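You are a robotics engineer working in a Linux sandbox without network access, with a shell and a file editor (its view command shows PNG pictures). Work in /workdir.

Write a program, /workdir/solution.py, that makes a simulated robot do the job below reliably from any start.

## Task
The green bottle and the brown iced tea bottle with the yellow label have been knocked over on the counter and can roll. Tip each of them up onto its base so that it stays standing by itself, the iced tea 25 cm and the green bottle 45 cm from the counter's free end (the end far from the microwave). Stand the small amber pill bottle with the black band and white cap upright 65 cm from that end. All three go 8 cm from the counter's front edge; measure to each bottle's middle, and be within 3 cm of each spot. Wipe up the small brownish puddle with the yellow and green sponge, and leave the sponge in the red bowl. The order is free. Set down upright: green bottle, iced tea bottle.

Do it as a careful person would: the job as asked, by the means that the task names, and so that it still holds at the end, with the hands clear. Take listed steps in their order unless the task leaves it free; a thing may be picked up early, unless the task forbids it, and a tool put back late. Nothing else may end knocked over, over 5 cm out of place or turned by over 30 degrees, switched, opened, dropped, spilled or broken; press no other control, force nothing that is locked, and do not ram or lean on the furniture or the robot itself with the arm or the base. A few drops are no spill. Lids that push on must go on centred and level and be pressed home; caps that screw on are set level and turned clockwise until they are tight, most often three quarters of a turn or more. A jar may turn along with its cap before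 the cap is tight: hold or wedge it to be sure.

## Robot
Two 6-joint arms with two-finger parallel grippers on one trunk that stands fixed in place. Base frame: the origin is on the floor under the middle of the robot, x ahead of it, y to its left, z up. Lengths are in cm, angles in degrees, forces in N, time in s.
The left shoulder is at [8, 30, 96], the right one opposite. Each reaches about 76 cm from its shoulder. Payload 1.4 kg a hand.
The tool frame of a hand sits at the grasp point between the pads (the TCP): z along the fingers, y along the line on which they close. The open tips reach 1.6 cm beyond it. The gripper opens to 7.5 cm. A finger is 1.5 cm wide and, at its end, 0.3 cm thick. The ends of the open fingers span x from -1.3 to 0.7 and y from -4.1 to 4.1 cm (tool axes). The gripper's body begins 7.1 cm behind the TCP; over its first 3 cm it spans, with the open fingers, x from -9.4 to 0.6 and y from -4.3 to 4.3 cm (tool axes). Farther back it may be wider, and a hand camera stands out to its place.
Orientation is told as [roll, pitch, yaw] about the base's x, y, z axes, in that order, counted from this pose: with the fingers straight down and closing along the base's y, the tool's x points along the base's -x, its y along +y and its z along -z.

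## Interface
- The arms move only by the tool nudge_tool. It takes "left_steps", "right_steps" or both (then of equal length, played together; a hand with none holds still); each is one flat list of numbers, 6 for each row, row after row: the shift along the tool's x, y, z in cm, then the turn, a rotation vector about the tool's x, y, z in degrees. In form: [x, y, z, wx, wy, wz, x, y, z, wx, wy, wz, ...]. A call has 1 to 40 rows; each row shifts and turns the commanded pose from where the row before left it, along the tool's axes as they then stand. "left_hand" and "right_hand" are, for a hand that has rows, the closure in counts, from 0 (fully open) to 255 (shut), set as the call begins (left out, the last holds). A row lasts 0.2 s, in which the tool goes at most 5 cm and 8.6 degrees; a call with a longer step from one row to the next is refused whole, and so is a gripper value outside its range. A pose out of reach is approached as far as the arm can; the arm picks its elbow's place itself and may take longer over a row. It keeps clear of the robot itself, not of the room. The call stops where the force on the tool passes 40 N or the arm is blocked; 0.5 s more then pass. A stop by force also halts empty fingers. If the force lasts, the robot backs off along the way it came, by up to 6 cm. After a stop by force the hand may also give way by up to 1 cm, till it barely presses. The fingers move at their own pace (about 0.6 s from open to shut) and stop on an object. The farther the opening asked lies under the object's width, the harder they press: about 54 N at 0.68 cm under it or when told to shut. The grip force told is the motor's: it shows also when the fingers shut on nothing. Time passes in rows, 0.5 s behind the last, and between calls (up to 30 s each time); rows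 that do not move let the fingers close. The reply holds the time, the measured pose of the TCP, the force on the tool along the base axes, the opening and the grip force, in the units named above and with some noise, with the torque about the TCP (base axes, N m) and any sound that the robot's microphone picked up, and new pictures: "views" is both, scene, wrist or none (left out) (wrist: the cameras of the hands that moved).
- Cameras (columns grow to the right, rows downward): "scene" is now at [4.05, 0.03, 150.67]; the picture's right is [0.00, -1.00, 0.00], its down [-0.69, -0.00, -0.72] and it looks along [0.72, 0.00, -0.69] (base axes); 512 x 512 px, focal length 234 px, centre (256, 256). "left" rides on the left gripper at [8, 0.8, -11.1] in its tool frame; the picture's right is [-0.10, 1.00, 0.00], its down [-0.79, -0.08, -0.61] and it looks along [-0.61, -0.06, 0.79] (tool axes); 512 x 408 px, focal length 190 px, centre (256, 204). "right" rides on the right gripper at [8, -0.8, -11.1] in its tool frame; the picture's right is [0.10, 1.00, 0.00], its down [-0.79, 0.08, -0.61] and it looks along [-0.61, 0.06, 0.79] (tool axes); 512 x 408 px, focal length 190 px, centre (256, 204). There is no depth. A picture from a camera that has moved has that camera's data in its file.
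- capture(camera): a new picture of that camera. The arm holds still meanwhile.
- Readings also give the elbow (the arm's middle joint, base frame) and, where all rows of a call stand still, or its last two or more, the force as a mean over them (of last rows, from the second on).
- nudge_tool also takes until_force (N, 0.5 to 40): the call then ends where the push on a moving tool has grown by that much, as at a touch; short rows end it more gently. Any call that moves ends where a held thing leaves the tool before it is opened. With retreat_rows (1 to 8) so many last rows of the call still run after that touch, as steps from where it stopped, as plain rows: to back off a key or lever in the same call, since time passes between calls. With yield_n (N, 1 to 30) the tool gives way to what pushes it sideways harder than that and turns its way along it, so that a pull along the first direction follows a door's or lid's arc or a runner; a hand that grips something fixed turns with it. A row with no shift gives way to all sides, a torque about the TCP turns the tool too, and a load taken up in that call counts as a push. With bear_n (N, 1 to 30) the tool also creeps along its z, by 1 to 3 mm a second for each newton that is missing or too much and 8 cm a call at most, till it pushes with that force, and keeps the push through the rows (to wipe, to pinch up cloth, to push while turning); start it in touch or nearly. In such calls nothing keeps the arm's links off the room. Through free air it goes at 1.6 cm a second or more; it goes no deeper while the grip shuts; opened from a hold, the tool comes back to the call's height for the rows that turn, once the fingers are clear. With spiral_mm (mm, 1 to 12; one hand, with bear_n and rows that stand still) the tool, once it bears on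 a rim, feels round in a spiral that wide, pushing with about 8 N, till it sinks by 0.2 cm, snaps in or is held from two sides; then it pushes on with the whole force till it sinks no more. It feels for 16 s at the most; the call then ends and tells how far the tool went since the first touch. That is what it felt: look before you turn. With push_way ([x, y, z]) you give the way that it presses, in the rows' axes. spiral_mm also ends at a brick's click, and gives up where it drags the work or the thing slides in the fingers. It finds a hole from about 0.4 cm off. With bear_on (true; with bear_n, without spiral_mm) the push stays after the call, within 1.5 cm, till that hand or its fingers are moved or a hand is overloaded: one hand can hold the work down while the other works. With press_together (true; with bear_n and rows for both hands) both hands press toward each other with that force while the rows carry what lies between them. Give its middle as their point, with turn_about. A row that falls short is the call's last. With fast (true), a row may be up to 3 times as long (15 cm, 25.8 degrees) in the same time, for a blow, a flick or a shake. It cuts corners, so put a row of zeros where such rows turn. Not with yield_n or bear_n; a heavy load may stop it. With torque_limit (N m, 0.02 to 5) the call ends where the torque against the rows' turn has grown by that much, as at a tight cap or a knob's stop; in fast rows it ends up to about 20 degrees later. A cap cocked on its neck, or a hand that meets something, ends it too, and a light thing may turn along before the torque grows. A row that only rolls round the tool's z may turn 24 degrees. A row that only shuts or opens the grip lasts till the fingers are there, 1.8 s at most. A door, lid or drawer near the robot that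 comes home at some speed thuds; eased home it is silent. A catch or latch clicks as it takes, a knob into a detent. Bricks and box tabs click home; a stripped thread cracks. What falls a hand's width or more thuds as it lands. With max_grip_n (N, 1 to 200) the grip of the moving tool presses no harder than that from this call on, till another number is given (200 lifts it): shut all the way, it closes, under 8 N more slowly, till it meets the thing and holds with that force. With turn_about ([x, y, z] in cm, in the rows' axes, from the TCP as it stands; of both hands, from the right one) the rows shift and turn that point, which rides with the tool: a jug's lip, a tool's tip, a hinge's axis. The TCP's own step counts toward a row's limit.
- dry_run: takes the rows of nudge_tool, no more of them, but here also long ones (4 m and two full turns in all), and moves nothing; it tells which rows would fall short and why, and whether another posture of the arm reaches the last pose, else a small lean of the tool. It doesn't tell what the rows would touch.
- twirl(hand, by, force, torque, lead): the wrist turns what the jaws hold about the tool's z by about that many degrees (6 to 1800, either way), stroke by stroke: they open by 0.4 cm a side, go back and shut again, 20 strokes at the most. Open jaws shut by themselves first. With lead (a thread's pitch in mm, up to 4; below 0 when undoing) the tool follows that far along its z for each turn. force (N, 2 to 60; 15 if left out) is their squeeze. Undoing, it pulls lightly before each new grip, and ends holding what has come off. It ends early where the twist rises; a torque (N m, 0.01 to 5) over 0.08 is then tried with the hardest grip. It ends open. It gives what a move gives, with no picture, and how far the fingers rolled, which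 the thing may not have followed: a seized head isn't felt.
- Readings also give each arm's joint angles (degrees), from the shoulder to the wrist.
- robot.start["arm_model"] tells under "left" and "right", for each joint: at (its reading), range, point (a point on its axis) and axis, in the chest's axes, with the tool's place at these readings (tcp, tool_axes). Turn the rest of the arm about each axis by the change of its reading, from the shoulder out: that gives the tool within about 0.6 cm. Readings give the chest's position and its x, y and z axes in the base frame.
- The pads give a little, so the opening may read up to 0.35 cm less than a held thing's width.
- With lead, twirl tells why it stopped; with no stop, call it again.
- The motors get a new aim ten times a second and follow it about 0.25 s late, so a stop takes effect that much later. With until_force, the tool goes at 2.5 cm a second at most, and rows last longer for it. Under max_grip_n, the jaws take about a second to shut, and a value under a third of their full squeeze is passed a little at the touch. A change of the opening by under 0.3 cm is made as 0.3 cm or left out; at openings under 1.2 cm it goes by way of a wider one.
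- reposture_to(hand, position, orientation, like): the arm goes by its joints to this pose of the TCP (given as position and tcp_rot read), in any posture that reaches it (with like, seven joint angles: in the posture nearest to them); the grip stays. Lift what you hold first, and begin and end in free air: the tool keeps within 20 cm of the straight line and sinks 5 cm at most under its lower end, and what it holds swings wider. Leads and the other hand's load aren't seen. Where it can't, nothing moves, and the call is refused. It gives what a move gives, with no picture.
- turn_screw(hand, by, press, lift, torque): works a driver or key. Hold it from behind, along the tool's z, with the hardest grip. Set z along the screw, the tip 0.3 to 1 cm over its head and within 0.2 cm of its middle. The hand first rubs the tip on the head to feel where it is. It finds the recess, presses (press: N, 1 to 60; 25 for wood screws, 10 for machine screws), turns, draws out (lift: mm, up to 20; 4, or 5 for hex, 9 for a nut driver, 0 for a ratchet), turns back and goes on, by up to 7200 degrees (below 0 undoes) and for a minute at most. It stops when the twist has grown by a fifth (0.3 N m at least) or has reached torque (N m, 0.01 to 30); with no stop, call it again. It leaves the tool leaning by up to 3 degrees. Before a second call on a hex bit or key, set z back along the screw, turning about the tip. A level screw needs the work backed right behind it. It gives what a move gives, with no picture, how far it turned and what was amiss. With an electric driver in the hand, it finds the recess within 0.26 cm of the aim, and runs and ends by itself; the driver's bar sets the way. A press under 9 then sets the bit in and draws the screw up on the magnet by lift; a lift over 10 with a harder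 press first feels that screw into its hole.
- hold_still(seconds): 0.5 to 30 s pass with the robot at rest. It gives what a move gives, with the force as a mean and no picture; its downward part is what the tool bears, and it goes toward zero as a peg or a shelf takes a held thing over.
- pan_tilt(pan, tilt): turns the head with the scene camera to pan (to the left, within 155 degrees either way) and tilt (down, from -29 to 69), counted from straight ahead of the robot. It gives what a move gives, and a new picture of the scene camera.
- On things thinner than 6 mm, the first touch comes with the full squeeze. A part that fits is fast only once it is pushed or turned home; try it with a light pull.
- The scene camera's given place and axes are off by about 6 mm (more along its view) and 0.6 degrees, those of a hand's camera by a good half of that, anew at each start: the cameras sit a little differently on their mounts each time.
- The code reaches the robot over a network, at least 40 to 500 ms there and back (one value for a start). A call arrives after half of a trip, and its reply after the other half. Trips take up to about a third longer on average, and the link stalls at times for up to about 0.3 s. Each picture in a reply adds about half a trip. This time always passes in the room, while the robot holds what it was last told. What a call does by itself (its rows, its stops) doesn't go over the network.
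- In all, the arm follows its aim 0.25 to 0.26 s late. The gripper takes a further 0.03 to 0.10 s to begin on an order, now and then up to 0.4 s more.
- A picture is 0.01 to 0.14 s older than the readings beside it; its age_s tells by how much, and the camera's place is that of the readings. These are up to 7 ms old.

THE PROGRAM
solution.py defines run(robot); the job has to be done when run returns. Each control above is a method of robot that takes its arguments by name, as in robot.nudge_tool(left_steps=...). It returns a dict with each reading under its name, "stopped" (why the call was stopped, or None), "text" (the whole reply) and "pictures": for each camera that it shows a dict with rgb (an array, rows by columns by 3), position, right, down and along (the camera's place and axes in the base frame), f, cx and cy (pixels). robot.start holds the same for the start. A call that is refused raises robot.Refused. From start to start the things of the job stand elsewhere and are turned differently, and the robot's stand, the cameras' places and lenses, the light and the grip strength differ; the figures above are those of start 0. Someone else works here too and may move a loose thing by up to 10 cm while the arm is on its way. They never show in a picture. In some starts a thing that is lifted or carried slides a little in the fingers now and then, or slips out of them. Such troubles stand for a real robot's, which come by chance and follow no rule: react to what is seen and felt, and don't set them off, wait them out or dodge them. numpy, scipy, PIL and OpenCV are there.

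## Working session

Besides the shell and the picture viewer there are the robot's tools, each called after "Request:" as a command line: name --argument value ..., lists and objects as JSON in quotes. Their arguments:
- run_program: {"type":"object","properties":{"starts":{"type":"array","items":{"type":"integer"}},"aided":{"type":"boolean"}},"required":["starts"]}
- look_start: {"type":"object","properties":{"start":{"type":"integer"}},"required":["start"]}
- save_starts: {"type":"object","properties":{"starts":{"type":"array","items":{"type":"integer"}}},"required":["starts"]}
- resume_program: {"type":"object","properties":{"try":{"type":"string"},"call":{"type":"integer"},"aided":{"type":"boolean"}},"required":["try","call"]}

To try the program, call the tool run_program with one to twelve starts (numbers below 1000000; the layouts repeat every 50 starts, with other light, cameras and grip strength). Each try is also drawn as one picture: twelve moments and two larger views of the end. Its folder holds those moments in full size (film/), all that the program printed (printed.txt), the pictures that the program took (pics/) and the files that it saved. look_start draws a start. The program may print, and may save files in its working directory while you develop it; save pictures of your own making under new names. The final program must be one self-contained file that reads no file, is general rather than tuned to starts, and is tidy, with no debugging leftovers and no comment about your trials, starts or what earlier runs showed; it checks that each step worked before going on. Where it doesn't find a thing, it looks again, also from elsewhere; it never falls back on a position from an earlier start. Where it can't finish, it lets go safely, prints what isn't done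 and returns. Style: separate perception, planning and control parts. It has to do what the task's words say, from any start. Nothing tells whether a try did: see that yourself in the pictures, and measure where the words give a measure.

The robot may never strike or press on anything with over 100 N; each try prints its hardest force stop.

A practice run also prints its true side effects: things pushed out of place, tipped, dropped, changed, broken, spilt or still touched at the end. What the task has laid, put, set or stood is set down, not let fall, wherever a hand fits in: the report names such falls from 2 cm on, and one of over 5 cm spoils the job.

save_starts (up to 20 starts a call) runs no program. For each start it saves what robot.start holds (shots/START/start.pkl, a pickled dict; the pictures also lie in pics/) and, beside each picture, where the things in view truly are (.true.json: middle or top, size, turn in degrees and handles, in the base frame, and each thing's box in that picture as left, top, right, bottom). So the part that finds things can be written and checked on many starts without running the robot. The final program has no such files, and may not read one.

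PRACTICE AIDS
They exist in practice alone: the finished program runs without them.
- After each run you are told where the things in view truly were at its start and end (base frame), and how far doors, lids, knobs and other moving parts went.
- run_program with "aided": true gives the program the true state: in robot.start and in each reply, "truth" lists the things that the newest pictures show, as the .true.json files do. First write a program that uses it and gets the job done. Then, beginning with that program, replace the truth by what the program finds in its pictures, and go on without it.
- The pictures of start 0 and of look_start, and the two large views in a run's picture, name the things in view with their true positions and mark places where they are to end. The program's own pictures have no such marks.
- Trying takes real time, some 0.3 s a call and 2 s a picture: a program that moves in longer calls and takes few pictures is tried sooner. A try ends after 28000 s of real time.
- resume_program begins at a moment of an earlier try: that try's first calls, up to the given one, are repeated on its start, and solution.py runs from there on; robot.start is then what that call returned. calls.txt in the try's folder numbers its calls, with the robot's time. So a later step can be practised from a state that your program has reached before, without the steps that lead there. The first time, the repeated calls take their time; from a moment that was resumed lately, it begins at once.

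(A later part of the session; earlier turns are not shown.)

```bash
cd /workdir; ls; ls parts dev runs; cat parts/00_head.py parts/10_geom.py parts/20_world.py
```

```text
dev
parts
pics
runs
shots
solution.py
start0
view
dev:
build.sh
common.py
edge.py
errfit.py
handpic.py
ik.py
kin.py
montage.py
ortho.py
prof.py
pud.py
reg.py
reg2.py
stats.py
t_kin.py
t_scene.py
x2.py
x3.py

parts:
00_head.py
10_geom.py
20_world.py
30_percept.py
50_control.py

runs:
004_start0
005_start0
005_start50
006_start2
"""Stand three bottles on their spots, wipe up the puddle, leave the sponge in the bowl.

Lengths are in cm. Poses are 4x4 matrices in the base frame.
"""
from dataclasses import dataclass, field, replace
from itertools import product

import cv2
import numpy as np
from scipy.optimize import least_squares, minimize
from scipy.spatial.transform import Rotation


# ======================================================================================
# Geometry and kinematics
# ======================================================================================

UP = np.array([0.0, 0.0, 1.0])
SIDES = ("left", "right")
FINGERS_DOWN = np.diag([-1.0, 1.0, -1.0])


def unit(v):
    v = np.asarray(v, float)
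    return v / np.maximum(np.linalg.norm(v, axis=-1, keepdims=True), 1e-9)


def heading(degrees):
    a = np.radians(degrees)
    return np.stack([np.cos(a), np.sin(a), np.zeros_like(a)], -1)


def angle_between(a, b):
    return np.degrees(np.arccos(np.clip(np.dot(unit(a), unit(b)), -1, 1)))


def turn(axes, degrees):
    return Rotation.from_euler(axes, degrees, degrees=True).as_matrix()


def frame(rotation=np.eye(3), position=(0, 0, 0)):
    rotation, position = np.asarray(rotation, float), np.asarray(position, float)
    pose = np.zeros(np.broadcast_shapes(rotation.shape[:-2], position.shape[:-1]) + (4, 4))
    pose[..., :3, :3], pose[..., :3, 3], pose[..., 3, 3] = rotation, position, 1
    return pose


def axis_frame(axis, position):
    """A frame with its z along the axis and its y level."""
    z = unit(axis)
    y = unit(np.cross(z, UP)) if abs(z[2]) < 0.9 else unit(np.cross(z, [1.0, 0, 0]))
    return frame(np.stack([np.cross(y, z), y, z], -1), position)


def shifted(pose, offset):
    return frame(position=offset) @ pose


def backed(pose, distance):
    """The tool pose drawn back along its fingers."""
    return pose @ frame(position=(0, 0, -distance))


def transform(pose, points):
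    return points @ np.swapaxes(pose[..., :3, :3], -1, -2) + pose[..., None, :3, 3]


def pose_gap(a, b):
    """Distance in cm and in degrees between two poses."""
    twist = Rotation.from_matrix(a[:3, :3].T @ b[:3, :3]).magnitude()
    return np.linalg.norm(a[:3, 3] - b[:3, 3]), np.degrees(twist)


def line(a, b, step=1.0):
    """Poses on the straight way from a to b, both included."""
    distance, twist = pose_gap(a, b)
    t = np.linspace(0, 1, int(max(distance, twist / 2.5) / step) + 2)[:, None]
    rotvec = Rotation.from_matrix(a[:3, :3].T @ b[:3, :3]).as_rotvec()
    return frame(a[:3, :3] @ Rotation.from_rotvec(t * rotvec).as_matrix(),
                 a[:3, 3] + t * (b[:3, 3] - a[:3, 3]))


class Kinematics:
    """Closed-form model of one arm; joint angles in degrees, any number of poses at once."""

    SHOULDER, UPPER, WRIST = 2.0, 26.4, 7.4
    FOREARM, CRANK = np.hypot(24.5, 6.0), np.arctan2(6.0, 24.5)
    TOOL = np.array([4.4, 0.0, 16.63])
    LOW = np.array([-148.0, -88.0, 14.0, -88.0, 2.0, -118.0])
    HIGH = np.array([173.0, 118.0, 175.0, 88.0, 178.0, 118.0])

    def __init__(self, side):
        self.sign = 1 if side == "left" else -1
        self.base = np.array([6.0, 30.0 * self.sign, 96.0])

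    def forward(self, joints):
        """Tool pose, and the places of shoulder, elbow and the two wrist joints."""
        q = np.radians(joints)
        azimuth = -self.sign * q[..., 0]
        out = heading(np.degrees(azimuth))

        def direction(elevation):
            return out * np.cos(elevation)[..., None] + UP * np.sin(elevation)[..., None]

        forearm = np.pi / 2 - q[..., 1] - q[..., 2]
        pitch = q[..., 3] - forearm
        shoulder = self.base + self.SHOULDER * out
        elbow = shoulder + self.UPPER * direction(np.pi / 2 - q[..., 1])
        wrist = elbow + self.FOREARM * direction(forearm + self.CRANK)
        hand = wrist + self.WRIST * direction(-pitch)
        yaw = (self.sign * (q[..., 4] - np.pi / 2))[..., None]
        roll = (-self.sign * q[..., 5])[..., None]
        z = np.cos(yaw) * direction(-pitch) + np.sin(yaw) * np.cross(UP, out)
        unrolled = direction(-pitch - np.pi / 2)
        x = np.cos(roll) * unrolled + np.sin(roll) * np.cross(z, unrolled)
        rotation = np.stack([x, np.cross(z, x), z], -1)
        return (frame(rotation, hand + rotation @ self.TOOL),
                np.stack([shoulder, elbow, wrist, hand], -2))

    def inverse(self, pose):
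        """Joint angles for a tool pose; NaN where it is too far or too near."""
        x, z = pose[..., :3, 0], pose[..., :3, 2]
        hand = pose[..., :3, 3] - pose[..., :3, :3] @ self.TOOL - self.base
        azimuth = np.arctan2(hand[..., 1], hand[..., 0])
        out = heading(np.degrees(azimuth))
        yaw = np.arcsin(np.clip((z * np.cross(UP, out)).sum(-1), -1, 1))
        pitch = np.arctan2(-z[..., 2], (z * out).sum(-1))
        reach = (hand * out).sum(-1) - self.SHOULDER - self.WRIST * np.cos(pitch)
        rise = hand[..., 2] + self.WRIST * np.sin(pitch)
        span, a, b = np.hypot(reach, rise), self.UPPER, self.FOREARM
        with np.errstate(invalid="ignore"):
            upper = np.arctan2(rise, reach) + np.arccos((a * a + span**2 - b * b) / (2 * a * span))
            bend = np.pi - np.arccos((a * a + b * b - span**2) / (2 * a * b)) + self.CRANK
        unrolled = -np.sin(pitch)[..., None] * out - np.cos(pitch)[..., None] * UP
        roll = np.arctan2((x * np.cross(z, unrolled)).sum(-1), (x * unrolled).sum(-1))
        return np.degrees(np.stack([-self.sign * azimuth, np.pi / 2 - upper, bend,
                                    pitch + upper - bend, np.pi / 2 + self.sign * yaw,
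                                    -self.sign * roll], -1))

    def margin(self, joints):
        """Degrees left to the nearest joint limit."""
        room = np.minimum(joints - self.LOW, self.HIGH - joints).min(-1)
        return np.nan_to_num(room, nan=-99.0)


ARMS = {side: Kinematics(side) for side in SIDES}


# ======================================================================================
# The things and the room
# ======================================================================================

COUNTER_TOP = 92.5
COUNTER_DEPTH = 68.0
FULL_OPENING = 7.5
FROM_FRONT_EDGE = 8.0


def band(low, high, low_radius, high_radius=None):
    """Outline points of a slice of a round thing."""
    ring = heading(np.arange(0.0, 360.0, 18.0))
    return np.vstack([ring * low_radius + UP * low, ring * (high_radius or low_radius) + UP * high])


def slab(low, high):
    """Outline points of a layer of the sponge, whose corners are rounded."""
    outline = [(4.5, 2.4), (4.3, 2.8), (3.9, 3.0)]
    return np.array([(x * sx, y * sy, z) for (x, y), sx, sy, z
                     in product(outline, (-1, 1), (-1, 1), (low, high))])


@dataclass(frozen=True, eq=False)
class Kind:
    """What a thing looks like. Its frame lies in its base, with z toward its top."""

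    name: str
    parts: tuple            # (colour, outline points) of convex parts, from base to top
    tubes: tuple            # (low, high, inner radius, outer radius) of what can be bumped
    marker: int             # the part whose colour gives the thing away
    width: float = 0.0      # where it is gripped
    hold: float = 0.0       # height of the grip over its base
    from_end: float = 0.0   # a bottle's spot, from the counter's free end

    @property
    def height(self):
        return self.tubes[-1][1]


TEA = Kind("iced tea bottle",
           (("brown", band(0, 3.9, 3.0, 3.3)), ("label", band(3.9, 11.7, 3.33)),
            ("brown", band(11.7, 16.9, 3.3, 1.9)), (None, band(16.9, 18.4, 1.8)),
            ("teal", band(18.4, 20.6, 2.05))),
           ((0, 14.5, None, 3.3), (14.5, 20.6, None, 2.3)), 4, 6.6, 9.0, 25.0)
GREEN = Kind("green bottle",
             (("green", np.vstack([band(0, 0.9, 2.1, 2.7), band(0.9, 9, 2.7)])),
              ("green", np.vstack([band(9, 10.6, 2.7, 2.3), band(10.6, 13.1, 2.3, 1.3)])),
              ("green", band(13.1, 15.3, 1.55))),
             ((0, 11, None, 2.7), (11, 15.3, None, 1.8)), 0, 5.4, 6.8, 45.0)
PILLS = Kind("pill bottle",
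             (("pills", band(0, 6.2, 2.35)), ("black", band(6.2, 10.5, 2.35)),
              (None, band(10.5, 11.3, 2.4)), ("white", band(11.3, 12.4, 2.7))),
             ((0, 11, None, 2.35), (11, 12.4, None, 2.7)), 3, 4.7, 7.5, 65.0)
SPONGE = Kind("sponge", (("yellow", slab(0, 2.4)), ("scourer", slab(2.4, 3.1))),
              ((0, 3.1, None, 4.6),), 1, 6.0, 1.9)
BOWL = Kind("red bowl",
            (("red", np.vstack([band(0, 1.8, 3.5, 5.2), band(3.8, 5.9, 6.3, 7.0)])),),
            ((0, 0.7, None, 4.4), (0.7, 1.8, 3.9, 5.2), (1.8, 3.0, 5.0, 5.9),
             (3.0, 4.4, 5.7, 6.5), (4.4, 5.9, 6.3, 7.0)), 0)
BOTTLES = (GREEN, TEA, PILLS)
KINDS = BOTTLES + (SPONGE, BOWL)


@dataclass(eq=False)
class Thing:
    kind: Kind
    pose: np.ndarray

    @property
    def axis(self):
        return self.pose[:3, 2]

    @property
    def middle(self):
        return self.pose[:3, 3] + self.axis * self.kind.height / 2

    @property
    def upright(self):
        return self.axis[2] > 0.9

    def distance(self, points):
        """Distance of points from the surface, negative inside."""
        offset = points - self.pose[:3, 3]
        along = offset @ self.axis
        radius = np.sqrt(np.maximum((offset**2).sum(-1) - along**2, 0))
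        nearest = np.inf
        for low, high, inner, outer in self.kind.tubes:
            a = np.maximum(low - along, along - high)
            b = radius - outer if inner is None else np.maximum(inner - radius, radius - outer)
            gap = np.hypot(np.maximum(a, 0), np.maximum(b, 0)) + np.minimum(np.maximum(a, b), 0)
            nearest = np.minimum(nearest, gap)
        return nearest


def standing(kind, place, yaw=0.0):
    return Thing(kind, frame(turn("z", yaw), [place[0], place[1], COUNTER_TOP]))


def lying(kind, middle, yaw):
    axis = heading(float(yaw))
    centre = np.array([middle[0], middle[1], COUNTER_TOP + kind.width / 2])
    return Thing(kind, axis_frame(axis, centre - axis * kind.height / 2))


@dataclass
class Counter:
    """The counter's frame: x from the front edge to the wall, y from the free end."""

    pose: np.ndarray

    def point(self, depth, from_end):
        return self.pose[:3, :3] @ [depth, from_end, 0.0] + self.pose[:3, 3]

    def local(self, points):
        return (points - self.pose[:3, 3]) @ self.pose[:3, :3]

    def spot(self, kind):
        return self.point(FROM_FRONT_EDGE, kind.from_end)

    def inset(self, points):
        """How far points lie inside the outline of the top."""
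        x, y, _ = np.moveaxis(self.local(points), -1, 0)
        return np.minimum(np.minimum(x, y), COUNTER_DEPTH - x)

    def distance(self, points):
        x, y, z = np.moveaxis(self.local(points), -1, 0)
        handles = np.where(z < -6, 2.0, 0.0)
        gaps = np.stack([-x - handles, -y, z])
        block = np.linalg.norm(np.maximum(gaps, 0), axis=0) + np.minimum(gaps.max(0), 0)
        return np.minimum(block, COUNTER_DEPTH - x)


def hand_spheres(side, opening):
    """Spheres (x, y, z, radius) in the tool frame: each finger, rack, motor, camera."""
    blade = np.array([(0.4, 1.3, 0.3), (-1.0, 1.3, 0.3), (0.2, -0.4, 0.5), (-1.9, -0.4, 0.5),
                      (0.0, -2.2, 0.7), (-3.3, -2.4, 0.7), (-0.3, -4.0, 1.0), (-2.6, -4.2, 1.0),
                      (-4.8, -4.4, 0.9), (-0.5, -5.8, 1.2), (-4.0, -6.0, 1.2), (-7.8, -6.3, 1.2)])
    fingers = [np.stack([blade[:, 0], sign * (opening / 2 + blade[:, 2]), blade[:, 1], blade[:, 2]], 1)
               for sign in (-1, 1)]
    rack = np.array([(x, y, -8.2, 1.7) for x in (-1.1, -4.4, -7.7) for y in (-3.3, 0, 3.3)])
    motor = np.array([(-4.4, 0, -11.5, 3.2), (-4.4, 0, -14.0, 3.2)])
    y = 0.8 * ARMS[side].sign
    camera = np.array([(0.5, 0, -12, 1.0), (2.8, y / 2, -11.8, 1.0), (5.2, y, -11.5, 1.0),
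                       (8.0, y, -11.1, 2.0)])
    return fingers + [rack, motor, camera]


def link_spheres(side, joints):
    """Spheres (x, y, z, radius) in the base frame: upper arm, forearm, wrist."""
    shoulder, elbow, wrist, hand = np.moveaxis(ARMS[side].forward(joints)[1], -2, 0)
    sideways = np.cross(UP, unit((shoulder - ARMS[side].base) * [1, 1, 0]))
    yaw_motor = hand + 5.5 * np.cross(unit(hand - wrist), sideways)

    def chain(points, radius):
        points = np.stack(points, -2)
        return np.concatenate([points, np.full_like(points[..., :1], radius)], -1)

    return [chain([shoulder + t * (elbow - shoulder) for t in (0.1, 0.4, 0.7, 1.0)], 5.5),
            chain([elbow + t * (wrist - elbow) for t in (0.25, 0.5, 0.75, 1.0)], 4.8),
            chain([hand, yaw_motor], 4.0)]


def placed(pose, spheres):
    centres = transform(pose, spheres[:, :3])
    return np.concatenate([centres, np.broadcast_to(spheres[:, 3:], centres[..., :1].shape)], -1)
```

```bash
cd /workdir; cat parts/30_percept.py
```

```text
# ======================================================================================
# Perception
# ======================================================================================

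COUNTER_COLOUR = np.array([1.10, 0.98, 0.91], np.float32)
SLAB_THICKNESS = 3.0
BALL = unit([p for p in product((-1, 0, 1), repeat=3) if any(p)])


def ramp(value, low, high):
    """Rises from 0 at low to 1 at high (falls if high is the smaller)."""
    return np.clip((value - low) / (high - low), 0, 1)


def between(value, low, high, soft):
    return ramp(value, low - soft, low + soft) * ramp(value, high + soft, high - soft)


COLOURS = {
    "green": lambda h, s, v: between(h, 88, 155, 8) * ramp(s, 0.14, 0.32) * ramp(v, 0.3, 0.5),
    "scourer": lambda h, s, v: between(h, 95, 162, 10) * ramp(s, 0.10, 0.24) * ramp(v, 0.4, 0.6),
    "teal": lambda h, s, v: between(h, 158, 205, 8) * ramp(s, 0.12, 0.34) * ramp(v, 0.35, 0.55),
    "yellow": lambda h, s, v: between(h, 37, 75, 6) * ramp(s, 0.25, 0.42) * ramp(v, 0.6, 0.9),
    "amber": lambda h, s, v: between(h, 12, 45, 5) * ramp(s, 0.40, 0.60) * ramp(v, 0.4, 0.6),
    "brown": lambda h, s, v: between(h, 0, 30, 5) * ramp(s, 0.30, 0.50),
    "red": lambda h, s, v: between(h, -16, 7, 4) * ramp(s, 0.42, 0.66) * ramp(v, 0.5, 0.8),
    "white": lambda h, s, v: ramp(s, 0.35, 0.22) * ramp(v, 1.4, 2.1),
    "black": lambda h, s, v: ramp(v, 0.70, 0.42),
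    "vivid": lambda h, s, v: ramp(s, 0.42, 0.58),
}
MIXTURES = {"label": ("yellow", "white"), "pills": ("amber", "white"), "foreign": ("vivid", "white")}


def grid(x_range, y_range, per_cm, height=COUNTER_TOP):
    """Points of a level raster; rows run along x, columns along y."""
    x, y = np.meshgrid(np.arange(*x_range, 1 / per_cm), np.arange(*y_range, 1 / per_cm), indexing="ij")
    return np.stack([x, y, np.full_like(x, height)], -1)


def camera_pose(picture):
    axes = np.stack([picture["right"], picture["down"], picture["along"]], 1)
    return frame(Rotation.from_matrix(axes).as_matrix(), picture["position"])


class View:
    """A picture, its camera's pose, and which of its pixels the robot may cover."""

    def __init__(self, picture, pose, robot_parts, counter=None):
        self.pose, self.focal = pose, picture["f"]
        self.centre = np.array([picture["cx"], picture["cy"]]) - 0.5
        self.rgb = np.asarray(picture["rgb"], np.float32)
        self.size = np.array(self.rgb.shape[1::-1])
        self.free = 1 - self.mask([(s[:, None, :3] + 1.08 * s[:, None, 3:] * BALL).reshape(-1, 3)
                                   for s in robot_parts], grow=2)
        self.rgb = self.rgb * (COUNTER_COLOUR / self.counter_colour(counter))
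        hue, saturation, value = cv2.split(cv2.cvtColor(self.rgb, cv2.COLOR_RGB2HSV))
        self.hsv = (hue + 60) % 360 - 60, saturation, value
        self.maps = {}

    def counter_colour(self, counter):
        if counter is None:
            points = grid((42, 85), (-15, 40), 1)
        else:
            points = grid((20, 100), (-75, 90), 1)
            points = points[counter.inset(points) > 2]
        points = points.reshape(1, -1, 3)
        seen = self.sample(self.free, points) > 0.99
        colours = self.sample(self.rgb, points)[seen] if seen.sum() > 50 else self.rgb.reshape(-1, 3)
        return np.maximum(np.median(colours, 0), 5).astype(np.float32)

    def project(self, points):
        local = (points - self.pose[:3, 3]) @ self.pose[:3, :3]
        return self.centre + self.focal * local[..., :2] / np.maximum(local[..., 2:], 0.3)

    def rays(self, pixels):
        flat = (np.asarray(pixels, float) - self.centre) / self.focal
        return np.concatenate([flat, np.ones_like(flat[..., :1])], -1) @ self.pose[:3, :3].T

    def hit(self, pixels, height=COUNTER_TOP):
        """Where the pixels' rays meet a level plane."""
        rays = self.rays(pixels)
        return self.pose[:3, 3] + rays * (height - self.pose[2, 3]) / np.minimum(rays[..., 2:], -1e-3)

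    def sample(self, image, points):
        pixels = np.clip(self.project(points), -10, 2000).astype(np.float32)
        return cv2.remap(image, pixels[..., 0], pixels[..., 1], cv2.INTER_LINEAR)

    def outline(self, points):
        return cv2.convexHull(self.project(points).astype(np.float32))[:, 0]

    def mask(self, point_sets, grow=0):
        mask = np.zeros(self.size[::-1], np.uint8)
        for points in point_sets:
            if ((points - self.pose[:3, 3]) @ self.pose[:3, 2]).max() > 0.3:
                cv2.fillConvexPoly(mask, np.round(self.outline(points)).astype(np.int32), 1)
        return cv2.dilate(mask, np.ones((2 * grow + 1,) * 2, np.uint8)).astype(np.float32)

    def clear_of(self, things, grow=2):
        """Pixels that show neither the robot nor these things."""
        return self.free * (1 - self.mask([transform(t.pose, points) for t in things
                                           for _, points in t.kind.parts], grow))

    def colour(self, name):
        """How much each pixel looks like a colour, from 0 to 1."""
        if name not in self.maps:
            self.maps[name] = (np.minimum(sum(self.colour(part) for part in MIXTURES[name]), 1)
                               if name in MIXTURES else COLOURS[name](*self.hsv).astype(np.float32))
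        return self.maps[name]


# ---- the counter and the puddle ----------------------------------------------------------

def steps_along_rows(image, valid, width):
    """For each row that has one, the place of a clear fall from about 1 to about 0."""
    kernel = np.repeat([[1.0, -1.0]], width, 1) / width
    fall = cv2.filter2D(image, -1, kernel) * (cv2.blur(valid, (2 * width + 1, 1)) > 0.99)
    rows = np.flatnonzero(fall.max(1) > 0.7)
    return rows, fall.argmax(1)[rows]


def robust_line(u, v):
    """Slope, offset and supporters of the gently sloped line v(u) that most points lie on."""
    best = np.zeros(len(u), bool)
    for slope in np.arange(-0.15, 0.151, 0.01):
        offsets = v - slope * u
        near = np.abs(offsets[:, None] - offsets) < 0.5
        if near.size and near.sum(1).max() > best.sum():
            best = near[near.sum(1).argmax()]
    return (*np.polyfit(u[best], v[best], 1), best) if best.sum() >= 24 else None


def find_counter(view):
    """The front edge is where the cabinet's wood ends, the free end where the wall does."""
    points = np.swapaxes(grid((15, 55), (-70, 80), 4, COUNTER_TOP - SLAB_THICKNESS), 0, 1)
    wood = view.sample(view.colour("brown"), points)
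    front = points[steps_along_rows(wood, view.sample(view.free, points), 6)]
    points = grid((30, 90), (-100, 0), 4)
    wall = view.sample(view.colour("white"), points)
    end = points[steps_along_rows(wall, view.sample(view.free, points), 16)]
    front_line, end_line = robust_line(front[:, 1], front[:, 0]), robust_line(end[:, 0], end[:, 1])
    if front_line is None or end_line is None:
        return None
    slope, offset, _ = front_line
    end = end[end_line[2]].mean(0) - [0, 0.125, 0]
    y = (end[1] + slope * (end[0] - offset)) / (1 + slope**2)
    return Counter(frame(turn("z", -np.degrees(np.arctan(slope))), [offset + slope * y, y, COUNTER_TOP]))


def brown_tint(view, points, per_cm, things):
    """How much yellower than the bare marble each raster point is; 0 where it is hidden."""
    seen = view.sample(view.clear_of(things), points) > 0.99
    seen &= cv2.erode(np.uint8(view.sample(view.colour("vivid"), points) < 0.5), np.ones((3, 3))) > 0
    weight = cv2.GaussianBlur(np.float32(seen), (0, 0), 0.6 * per_cm)
    rgb = cv2.GaussianBlur(view.sample(view.rgb, points) * seen[..., None], (0, 0), 0.6 * per_cm)
    tint = np.log((rgb[..., 1] + 0.05 * weight + 1e-6) / (rgb[..., 2] + 0.05 * weight + 1e-6))
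    if not seen.any():
        return np.zeros_like(tint), seen
    return np.where(seen, tint - np.median(tint[seen]), 0), seen


def find_puddle(view, counter, things):
    """Points on the counter that the largest brownish patch covers."""
    points = transform(counter.pose, grid((1, 56), (2, 125), 3, 0.0).reshape(-1, 3))
    points = points.reshape(165, -1, 3)
    tint, _ = brown_tint(view, points, 3, things)
    count, labels = cv2.connectedComponents(np.uint8(tint > 0.055))
    cores = [np.sum((labels == n) & (tint > 0.09)) for n in range(1, count)]
    if not cores or max(cores) < 8 * 3**2:
        return None
    return points[labels == 1 + np.argmax(cores)]


# ---- things ------------------------------------------------------------------------------

class Window:
    """Compares a thing's coloured outline with the part of a view around it."""

    def __init__(self, view, thing, margin=2.5, others=()):
        self.view, self.kind = view, thing.kind
        points = transform(thing.pose, np.vstack([points for _, points in thing.kind.parts]))
        self.per_cm = view.focal / max(np.linalg.norm(thing.middle - view.pose[:3, 3]), 10)
        pixels = view.project(points)
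        low = np.clip(pixels.min(0) - margin * self.per_cm, 0, view.size - 8).astype(int)
        high = np.clip(pixels.max(0) + margin * self.per_cm, low + 8, view.size).astype(int)
        self.stride = int(np.ceil(np.sqrt(np.prod(high - low) / 5000)))
        rows, columns = (slice(low[i], high[i], self.stride) for i in (1, 0))
        self.pixels = np.mgrid[rows, columns][::-1].reshape(2, -1).T.astype(np.float32)

        def cut(image):
            size = self.stride | 1
            return cv2.blur(image, (size, size))[rows, columns].ravel()

        self.weight = cut(view.clear_of(others, 0) if others else view.free)
        self.seen = {colour: cut(view.colour(colour)) for colour, _ in thing.kind.parts if colour}

    def outside(self, pose):
        """For each part, from the farthest on: its colour and each pixel's distance from it."""
        eye = (self.view.pose[:3, 3] - pose[:3, 3]) @ pose[:3, 2]
        for colour, points in sorted(self.kind.parts, key=lambda p: -abs(p[1][:, 2].mean() - eye)):
            corners = self.view.outline(transform(pose, points))
            edges = np.roll(corners, -1, 0) - corners
            normals = np.float32(unit(edges[:, ::-1] * [1, -1]))
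            yield colour, (normals @ self.pixels.T - (normals * corners).sum(1)[:, None]).max(0)

    def painted(self, pose, softness=1.0):
        paint = {colour: 0.0 for colour in self.seen}
        for colour, distance in self.outside(pose):
            cover = np.clip(0.5 - (distance - 0.3) / (1.5 * softness * self.stride), 0, 1)
            for name in paint:
                paint[name] = np.maximum(paint[name], cover) if name == colour else paint[name] * (1 - cover)
        return paint

    def misfit(self, pose, softness):
        return np.concatenate([self.weight * (paint - self.seen[colour])
                               for colour, paint in self.painted(pose, softness).items()])

    def match(self, pose):
        """About 1 if each colour fills its part and stays out of the surroundings."""
        distance = np.min([distance for _, distance in self.outside(pose)], 0) / self.per_cm
        around = self.weight * (distance > 0.4) * (distance < 1.4)
        scores, sizes = [], []
        for colour, paint in self.painted(pose).items():
            area = (paint * self.weight).sum()
            scores.append((paint * self.weight * self.seen[colour]).sum() / (area + 1)
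                          - 1.5 * (around * self.seen[colour]).sum() / (around.sum() + 1))
            sizes.append(min(area * (self.stride / self.per_cm) ** 2 / 4, 1))
        return np.dot(scores, sizes) / max(sum(sizes), 1)


RESTING = np.array([3.0, 3.0, 0.0, 0.0, 0.0, 30.0])


def refine(views, thing, freedom=RESTING, axes=np.eye(3), pivot=None, others=()):
    """Fit a thing's pose to views. Freedom: the likely shifts and turns along the given axes."""
    pivot = thing.middle if pivot is None else pivot
    free = np.flatnonzero(freedom)

    def moved(values):
        change = np.zeros(6)
        change[free] = values * np.where(free < 3, 1, 8)
        twist = Rotation.from_rotvec(axes @ change[3:], degrees=True).as_matrix()
        return frame(twist, pivot - twist @ pivot + axes @ change[:3]) @ thing.pose

    spread = freedom[free] / np.where(free < 3, 1, 8)
    values = np.zeros(len(free))
    for softness, margin in ((3.0, 4.0), (1.0, 1.8)):
        windows = [Window(view, Thing(thing.kind, moved(values)), margin, others) for view in views]

        def residuals(v):
            return np.concatenate([w.misfit(moved(v), softness) for w in windows] + [2 * v / spread])

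        def slopes(v):
            here = residuals(v)
            return np.stack([(residuals(v + 0.03 * step) - here) / 0.03 for step in np.eye(len(v))], 1)

        values = least_squares(residuals, values, slopes, method="lm", max_nfev=14, xtol=1e-3).x
    return Thing(thing.kind, moved(values)), [w.match(moved(values)) for w in windows]


def resting_guesses(view, kind, pixel):
    """Ways in which a thing could rest so that its marker part shows at this pixel."""
    marker = kind.parts[kind.marker][1].mean(0)
    guesses = [standing(kind, (0, 0), yaw) for yaw in (range(0, 180, 30) if kind is SPONGE else [0])]
    if kind in BOTTLES:
        guesses += [lying(kind, (0, 0), yaw) for yaw in range(0, 360, 20)]
    for guess in guesses:
        centre = transform(guess.pose, marker[None])[0]
        yield Thing(kind, shifted(guess.pose, view.hit(pixel, centre[2]) - centre))


def blobs(view, mask, counter, least_area):
    """Pixels of each patch of the mask that is over the counter and large enough (cm2)."""
    count, labels, stats, centres = cv2.connectedComponentsWithStats(np.uint8(mask))
    for n in range(1, count):
        place = view.hit(centres[n], COUNTER_TOP + 5)
        area = stats[n, cv2.CC_STAT_AREA] * (np.linalg.norm(place - view.pose[:3, 3]) / view.focal) ** 2
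        if area > least_area and counter.inset(place) > -6 and counter.local(place)[1] < 135:
            yield np.argwhere(labels == n)[:, ::-1]


def find_thing(view, counter, kind, others=()):
    """The best match for a kind of thing that rests on the counter, and how good it is."""
    marked = view.colour(kind.parts[kind.marker][0]) * view.clear_of(others, 0) > 0.5
    marked = cv2.morphologyEx(np.uint8(marked), cv2.MORPH_OPEN, np.ones((4, 4)))
    rough = [(Window(view, guess, others=others).match(guess.pose), guess)
             for pixels in blobs(view, marked, counter, 4.0)
             for guess in resting_guesses(view, kind, pixels.mean(0))
             if counter.inset(guess.middle) > 0]
    rough.sort(key=lambda pair: -pair[0])
    chosen = rough[:3] + [pair for pair in rough[3:] if pair[1].upright][:1]
    fits = [refine([view], guess, others=others) for _, guess in chosen]
    thing, (match,) = max(fits, key=lambda fit: fit[1], default=(None, [0.0]))
    return thing, match


def find_clutter(view, counter, things):
    """Upright cylinders around whatever else stands on the counter."""
    odd = cv2.morphologyEx(np.uint8(view.colour("foreign") * view.clear_of(things, 3) > 0.5),
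                           cv2.MORPH_CLOSE, np.ones((3, 3)))
    top = grid((0, COUNTER_DEPTH + 1), (0, 141), 1 / 4, 0.0).reshape(-1, 3)
    odd = cv2.morphologyEx(odd * np.uint8(view.mask([transform(counter.pose, top + [1, 1, 0])])),
                           cv2.MORPH_OPEN, np.ones((7, 7)))
    clutter = []
    for pixels in blobs(view, odd, counter, 12.0):
        eye = view.pose[:3, 3]
        ground = (view.hit(pixels) - eye)[:, :2]
        away = unit(ground.mean(0))
        near, far = (ground @ away).min(), (ground @ away).max()
        radius = np.clip(np.ptp(ground @ [-away[1], away[0]]) / 2, 3, 6)
        height = np.clip((eye[2] - COUNTER_TOP) * (1 - (near + 2 * radius) / far) + 4, 8, 28)
        kind = Kind("something else", ((None, band(0, height, radius)),), ((0, height, None, radius),), 0)
        clutter.append(standing(kind, eye[:2] + away * (near + radius)))
    return clutter


# ---- where a hand's camera really is -----------------------------------------------------

def marble(view, points, counter, things):
    """The counter's pattern on a raster of 4 points a cm, and where it is in sight."""
    seen = (view.sample(view.clear_of(things, 3), points) > 0.99) & (counter.inset(points) > 0.5)
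    grey = np.log(view.rgb.mean(2) + 0.1)
    fine = cv2.resize(points.astype(np.float32), None, fx=2, fy=2, interpolation=cv2.INTER_LINEAR)
    grey = cv2.resize(view.sample(grey, fine), points.shape[1::-1], interpolation=cv2.INTER_AREA)

    def smooth(sigma):
        weight = cv2.GaussianBlur(np.float32(seen), (0, 0), sigma)
        return cv2.GaussianBlur(grey * seen, (0, 0), sigma) / np.maximum(weight, 1e-3)

    return np.float32(np.tanh((smooth(1.2) - smooth(7.0)) / 0.15) * seen), seen


def pattern_matches(wrist, scene, counter, things, search):
    """Pixels of the wrist view and the places on the counter that the scene view gives them."""
    half, reach = 12, int(4 * search)
    eye = wrist.pose[:3, 3]
    middle = eye + 14 * wrist.pose[:3, 2]
    points = grid((middle[0] - 30, middle[0] + 30), (middle[1] - 30, middle[1] + 30), 4)
    (near, near_seen), (far, far_seen) = (marble(v, points, counter, things) for v in (wrist, scene))
    near_seen &= unit(points - eye)[..., 2] < -0.3
    pixels, places = [], []
    starts = range(half + reach, len(points) - half - reach, 10)
    for i, j in product(starts, starts):
        patch = np.s_[i - half:i + half + 1, j - half:j + half + 1]
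        if near_seen[patch].mean() < 0.8 or far_seen[patch].mean() < 0.7:
            continue
        area = far[i - half - reach:i + half + reach + 1, j - half - reach:j + half + reach + 1]
        scores = cv2.matchTemplate(area, near[patch], cv2.TM_CCOEFF_NORMED)
        a, b = np.unravel_index(scores.argmax(), scores.shape)
        if scores[a, b] < 0.5 or min(a, b) == 0 or max(a, b) == 2 * reach:
            continue
        peak = [(s[0] - s[2]) / (2 * (s[0] - 2 * s[1] + s[2]) - 1e-9)
                for s in (scores[a - 1:a + 2, b], scores[a, b - 1:b + 2])]
        pixels.append(wrist.project(points[i, j]))
        places.append(points[i, j] + np.array([a - reach + peak[0], b - reach + peak[1], 0]) / 4)
    return np.reshape(pixels, (-1, 2)), np.reshape(places, (-1, 3))


def locate_hand(wrist, tool, scene, counter, things):
    """Move a wrist view to where its pattern fits the scene view; the tool's pose, or None."""
    expected, pivot = wrist.pose, tool[:3, 3]
    spread = np.array([0.8, 0.8, 0.8, 4.0, 4.0, 4.0])

    def correction(change):
        twist = Rotation.from_rotvec(change[3:], degrees=True).as_matrix()
        return frame(twist, pivot - twist @ pivot + change[:3])

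    change, agreeing = np.zeros(6), 0
    for search in (4.5, 3.0, 1.5, 1.0):
        pixels, places = pattern_matches(wrist, scene, counter, things, search)

        def gaps(c):
            wrist.pose = correction(c) @ expected
            return np.linalg.norm(wrist.hit(pixels) - places, axis=1)

        def residuals(c, tolerance):
            wrist.pose = correction(c) @ expected
            gap = (wrist.hit(pixels) - places)[:, :2]
            size = (gap**2).sum(1, keepdims=True) / tolerance**2 + 1e-9
            return np.concatenate([(gap / 0.3 * np.sqrt(np.log1p(size) / size)).ravel(), c / spread])

        for tolerance in (search / 3, search / 5):
            change = least_squares(residuals, change, args=(tolerance,), max_nfev=30).x
        agreeing = np.sum(gaps(change) < 0.3)
    wrist.agreeing = agreeing, len(pixels)
    if agreeing < 12 or np.any(np.abs(change) > 3.5 * spread):
        wrist.pose = expected
        return None
    return correction(change) @ tool
```

```bash
cd /workdir; cat parts/50_control.py dev/common.py dev/t_scene.py dev/x3.py dev/build.sh
```

```text
# ======================================================================================
# Control
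# ======================================================================================

class Trouble(Exception):
    """A step did not go as planned."""


class Hand:
    """One arm: follows tool paths and keeps the newest readings."""

    def __init__(self, rig, side):
        self.rig, self.side, self.arm = rig, side, ARMS[side]

    def reading(self, name):
        return self.rig.reply[f"{self.side}_{name}"]

    @property
    def pose(self):
        return frame(turn("xyz", self.reading("tcp_rot")) @ FINGERS_DOWN, self.reading("position"))

    @property
    def joints(self):
        return np.delete(self.reading("joint angles"), 2)

    @property
    def width(self):
        return self.reading("grip_width")

    def nudge(self, rows, **options):
        steps = [float(value) for value in np.ravel(rows)]
        self.rig.reply = self.rig.robot.nudge_tool(**{f"{self.side}_steps": steps}, **options)
        return self.rig.reply

    def follow(self, path, pace=2.5, **options):
        """Run along a dense path at about `pace` cm a row; tells whether a touch ended it."""
        rows = self.rows_along(path, pace)
        for first in range(0, len(rows), 40):
            reply = self.nudge(rows[first:first + 40], **options)
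            if "out of reach" in reply["text"]:
                raise Trouble(f"the {self.side} arm is at the end of its reach")
            if reply["stopped"]:
                if "until_force" in options:
                    return True
                raise Trouble(reply["stopped"])
        return False

    @staticmethod
    def rows_along(path, pace):
        """Evenly paced rows that start and end gently."""
        def steps(poses):
            step = np.linalg.inv(poses[:-1]) @ poses[1:]
            return np.hstack([step[:, :3, 3],
                              Rotation.from_matrix(step[:, :3, :3]).as_rotvec(degrees=True)])

        fine = steps(path)
        size = np.maximum(np.linalg.norm(fine[:, :3], axis=1), np.linalg.norm(fine[:, 3:], axis=1) / 2.4)
        along = np.concatenate([[0], np.cumsum(size + 1e-6)])
        count = int(along[-1] / pace) + (3 if along[-1] > pace else 1)
        speed = np.minimum(1, np.minimum(np.arange(count) + 1, count - np.arange(count)) / 3)
        marks = np.interp(np.concatenate([[0], np.cumsum(speed)]) / speed.sum() * along[-1],
                          along, np.arange(len(path)))
        index = np.minimum(marks.astype(int), len(fine) - 1)
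        part = fine[index] * (marks - index)[:, None]
        return steps(path[index] @ frame(Rotation.from_rotvec(part[:, 3:], degrees=True).as_matrix(),
                                         part[:, :3]))

    def move(self, target, pace=1.5, **options):
        return self.follow(line(self.pose, target), pace, **options)

    def settle(self, target, tolerance=0.25):
        """Go straight to a pose and take out what the soft joints leave over."""
        for _ in range(3):
            distance, twist = pose_gap(self.pose, target)
            if distance < tolerance and twist < 6 * tolerance:
                break
            self.move(target)

    def grip(self, opening, force=200):
        closure = int(round(255 * (1 - opening / FULL_OPENING)))
        self.nudge(np.zeros((5, 6)), max_grip_n=force, **{f"{self.side}_hand": closure})
        return self.width


class Rig:
    """The robot, with its two hands and three cameras."""

    def __init__(self, robot):
        self.robot, self.reply = robot, robot.start
        self.hands = {side: Hand(self, side) for side in SIDES}

    def look(self, camera):
        return self.robot.capture(camera=camera)["pictures"][camera]

    def turn_head(self, pan, tilt):
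        self.reply = self.robot.pan_tilt(pan=float(pan), tilt=float(tilt))
        return self.reply["pictures"]["scene"]

import pickle,json,sys,glob,os,time
for f in sorted(glob.glob('/workdir/parts/*.py')):
    exec(compile(open(f).read(),f,'exec'))
np.set_printoptions(precision=2,suppress=True,linewidth=200)
def load(s):
    d=pickle.load(open(f'/workdir/shots/{s}/start.pkl','rb')); t={}
    for c in ['left','right','scene']:
        t.update({x['name']:x for x in json.load(open(f'/workdir/shots/{s}/pics/000_{c}.true.json'))['things']})
    o=np.array(t['counter top']['top'][:2])+[-35.5,-67]
    cs=np.array(t['sponge']['corners']); e=max([cs[1]-cs[0],cs[2]-cs[1]],key=lambda v:np.hypot(*v[:2]))
    T={TEA:lying(TEA,np.array(t['iced tea bottle']['centre'][:2])+[-.15,0],183),GREEN:lying(GREEN,np.array(t['green bottle']['centre'][:2])+[-.2,0],181.5),
       PILLS:standing(PILLS,t['pill bottle']['centre']),BOWL:standing(BOWL,t['red bowl']['centre']),SPONGE:standing(SPONGE,t['sponge']['centre'],np.degrees(np.arctan2(e[1],e[0])))}
    return d,T,Counter(frame(position=[*o,COUNTER_TOP]))
ALL=sorted(int(s) for s in os.listdir('/workdir/shots'))
def robot_parts(r,sides=SIDES,links=True):
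    parts=[]
    for s in sides:
        T=frame(turn('xyz',r[s+'_tcp_rot'])@FINGERS_DOWN,r[s+'_position'])
        g=hand_spheres(s,r[s+'_grip_width'])
        parts+=[placed(T,x) for x in (g if links else g[:-1])]
        if links: parts+=link_spheres(s,np.delete(r[s+'_joint angles'],2))
    return parts
def draw(view,things,k=1,gain=90):
    im=np.clip(view.rgb*gain,0,255); im[...,2]+=40*(1-view.free); im=np.clip(im,0,255).astype('u1')
    im=cv2.resize(im,None,fx=k,fy=k,interpolation=cv2.INTER_CUBIC)
    for t in things:
        for c,p in t.kind.parts:
            o=(view.outline(transform(t.pose,p))+.5)*k-.5
            cv2.polylines(im,[(np.clip(o,-3000,3000)*16).astype('i4')],True,(255,0,255),1,cv2.LINE_AA,4)
    return im
from common import *
for s in ALL[int(sys.argv[1])::int(sys.argv[2])]:
    d,T,C=load(s); p=d['pictures']['scene']; t0=time.time()
    v=View(p,camera_pose(p),robot_parts(d)); c=find_counter(v)
    if c is None: print(s,'no counter'); c=C
    out='%4d corner %s yaw %.1f'%(s,c.pose[:2,3]-C.pose[:2,3],np.degrees(c.pose[1,0])); F=[]
    for k in KINDS:
        t,m=find_thing(v,c,k)
        if t is None: out+=' | none'; continue
        e=c.local(t.middle)-C.local(T[k].middle); a=angle_between(t.axis,T[k].axis) if k is not SPONGE else 90-abs(90-angle_between(t.pose[:3,0],T[k].pose[:3,0]))
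        out+=' | %s %.2f %5.1f %5.1f %3.0f'%(k.name[:4],m,e[0],e[1],a)
        if m>.4: F.append(t)
    cl=find_clutter(v,c,F); pd=find_puddle(v,c,F+cl)
    print(out,'| cl',len(cl),'pud',None if pd is None else (c.local(pd.mean(0))[:2].round(1).tolist(),len(pd)//9),'%.1fs'%(time.time()-t0),flush=True)
    cv2.imwrite(f'view/s{s}.png',draw(v,F+cl,2)[300:800,:,::-1])
import pickle
FULL_OPENING=7.5
np.set_printoptions(precision=2,suppress=True,linewidth=200)
def run(robot):
    rig=Rig(robot); LOG=[]
    def goq(h,q,pace=2.5):
        qs=np.linspace(h.joints,q,60); h.follow(h.arm.forward(qs)[0],pace)
    L,R=rig.hands['left'],rig.hands['right']
    goq(L,[-55,-25,100,55,90,0]); goq(R,[-55,-25,100,55,90,0]); print(L.pose,R.pose)
    rig.turn_head(0,45); LOG.append(('scene','',rig.reply))
    rig.turn_head(-75,45); rig.turn_head(75,45)
    goq(R,[10,-5,70,0,90,0])
    for q in ([25,-5,70,-15,35,0],[25,-5,70,-15,35,90],[25,-5,70,-15,35,-90]):
        goq(R,q); print(R.pose)
        rig.turn_head(-10,25); LOG.append(('hand','right',rig.reply))
    pickle.dump(LOG,open('log.pkl','wb'))
#!/bin/bash
# usage: build.sh out parts...
cd /workdir; cat "$@" > solution.py
```

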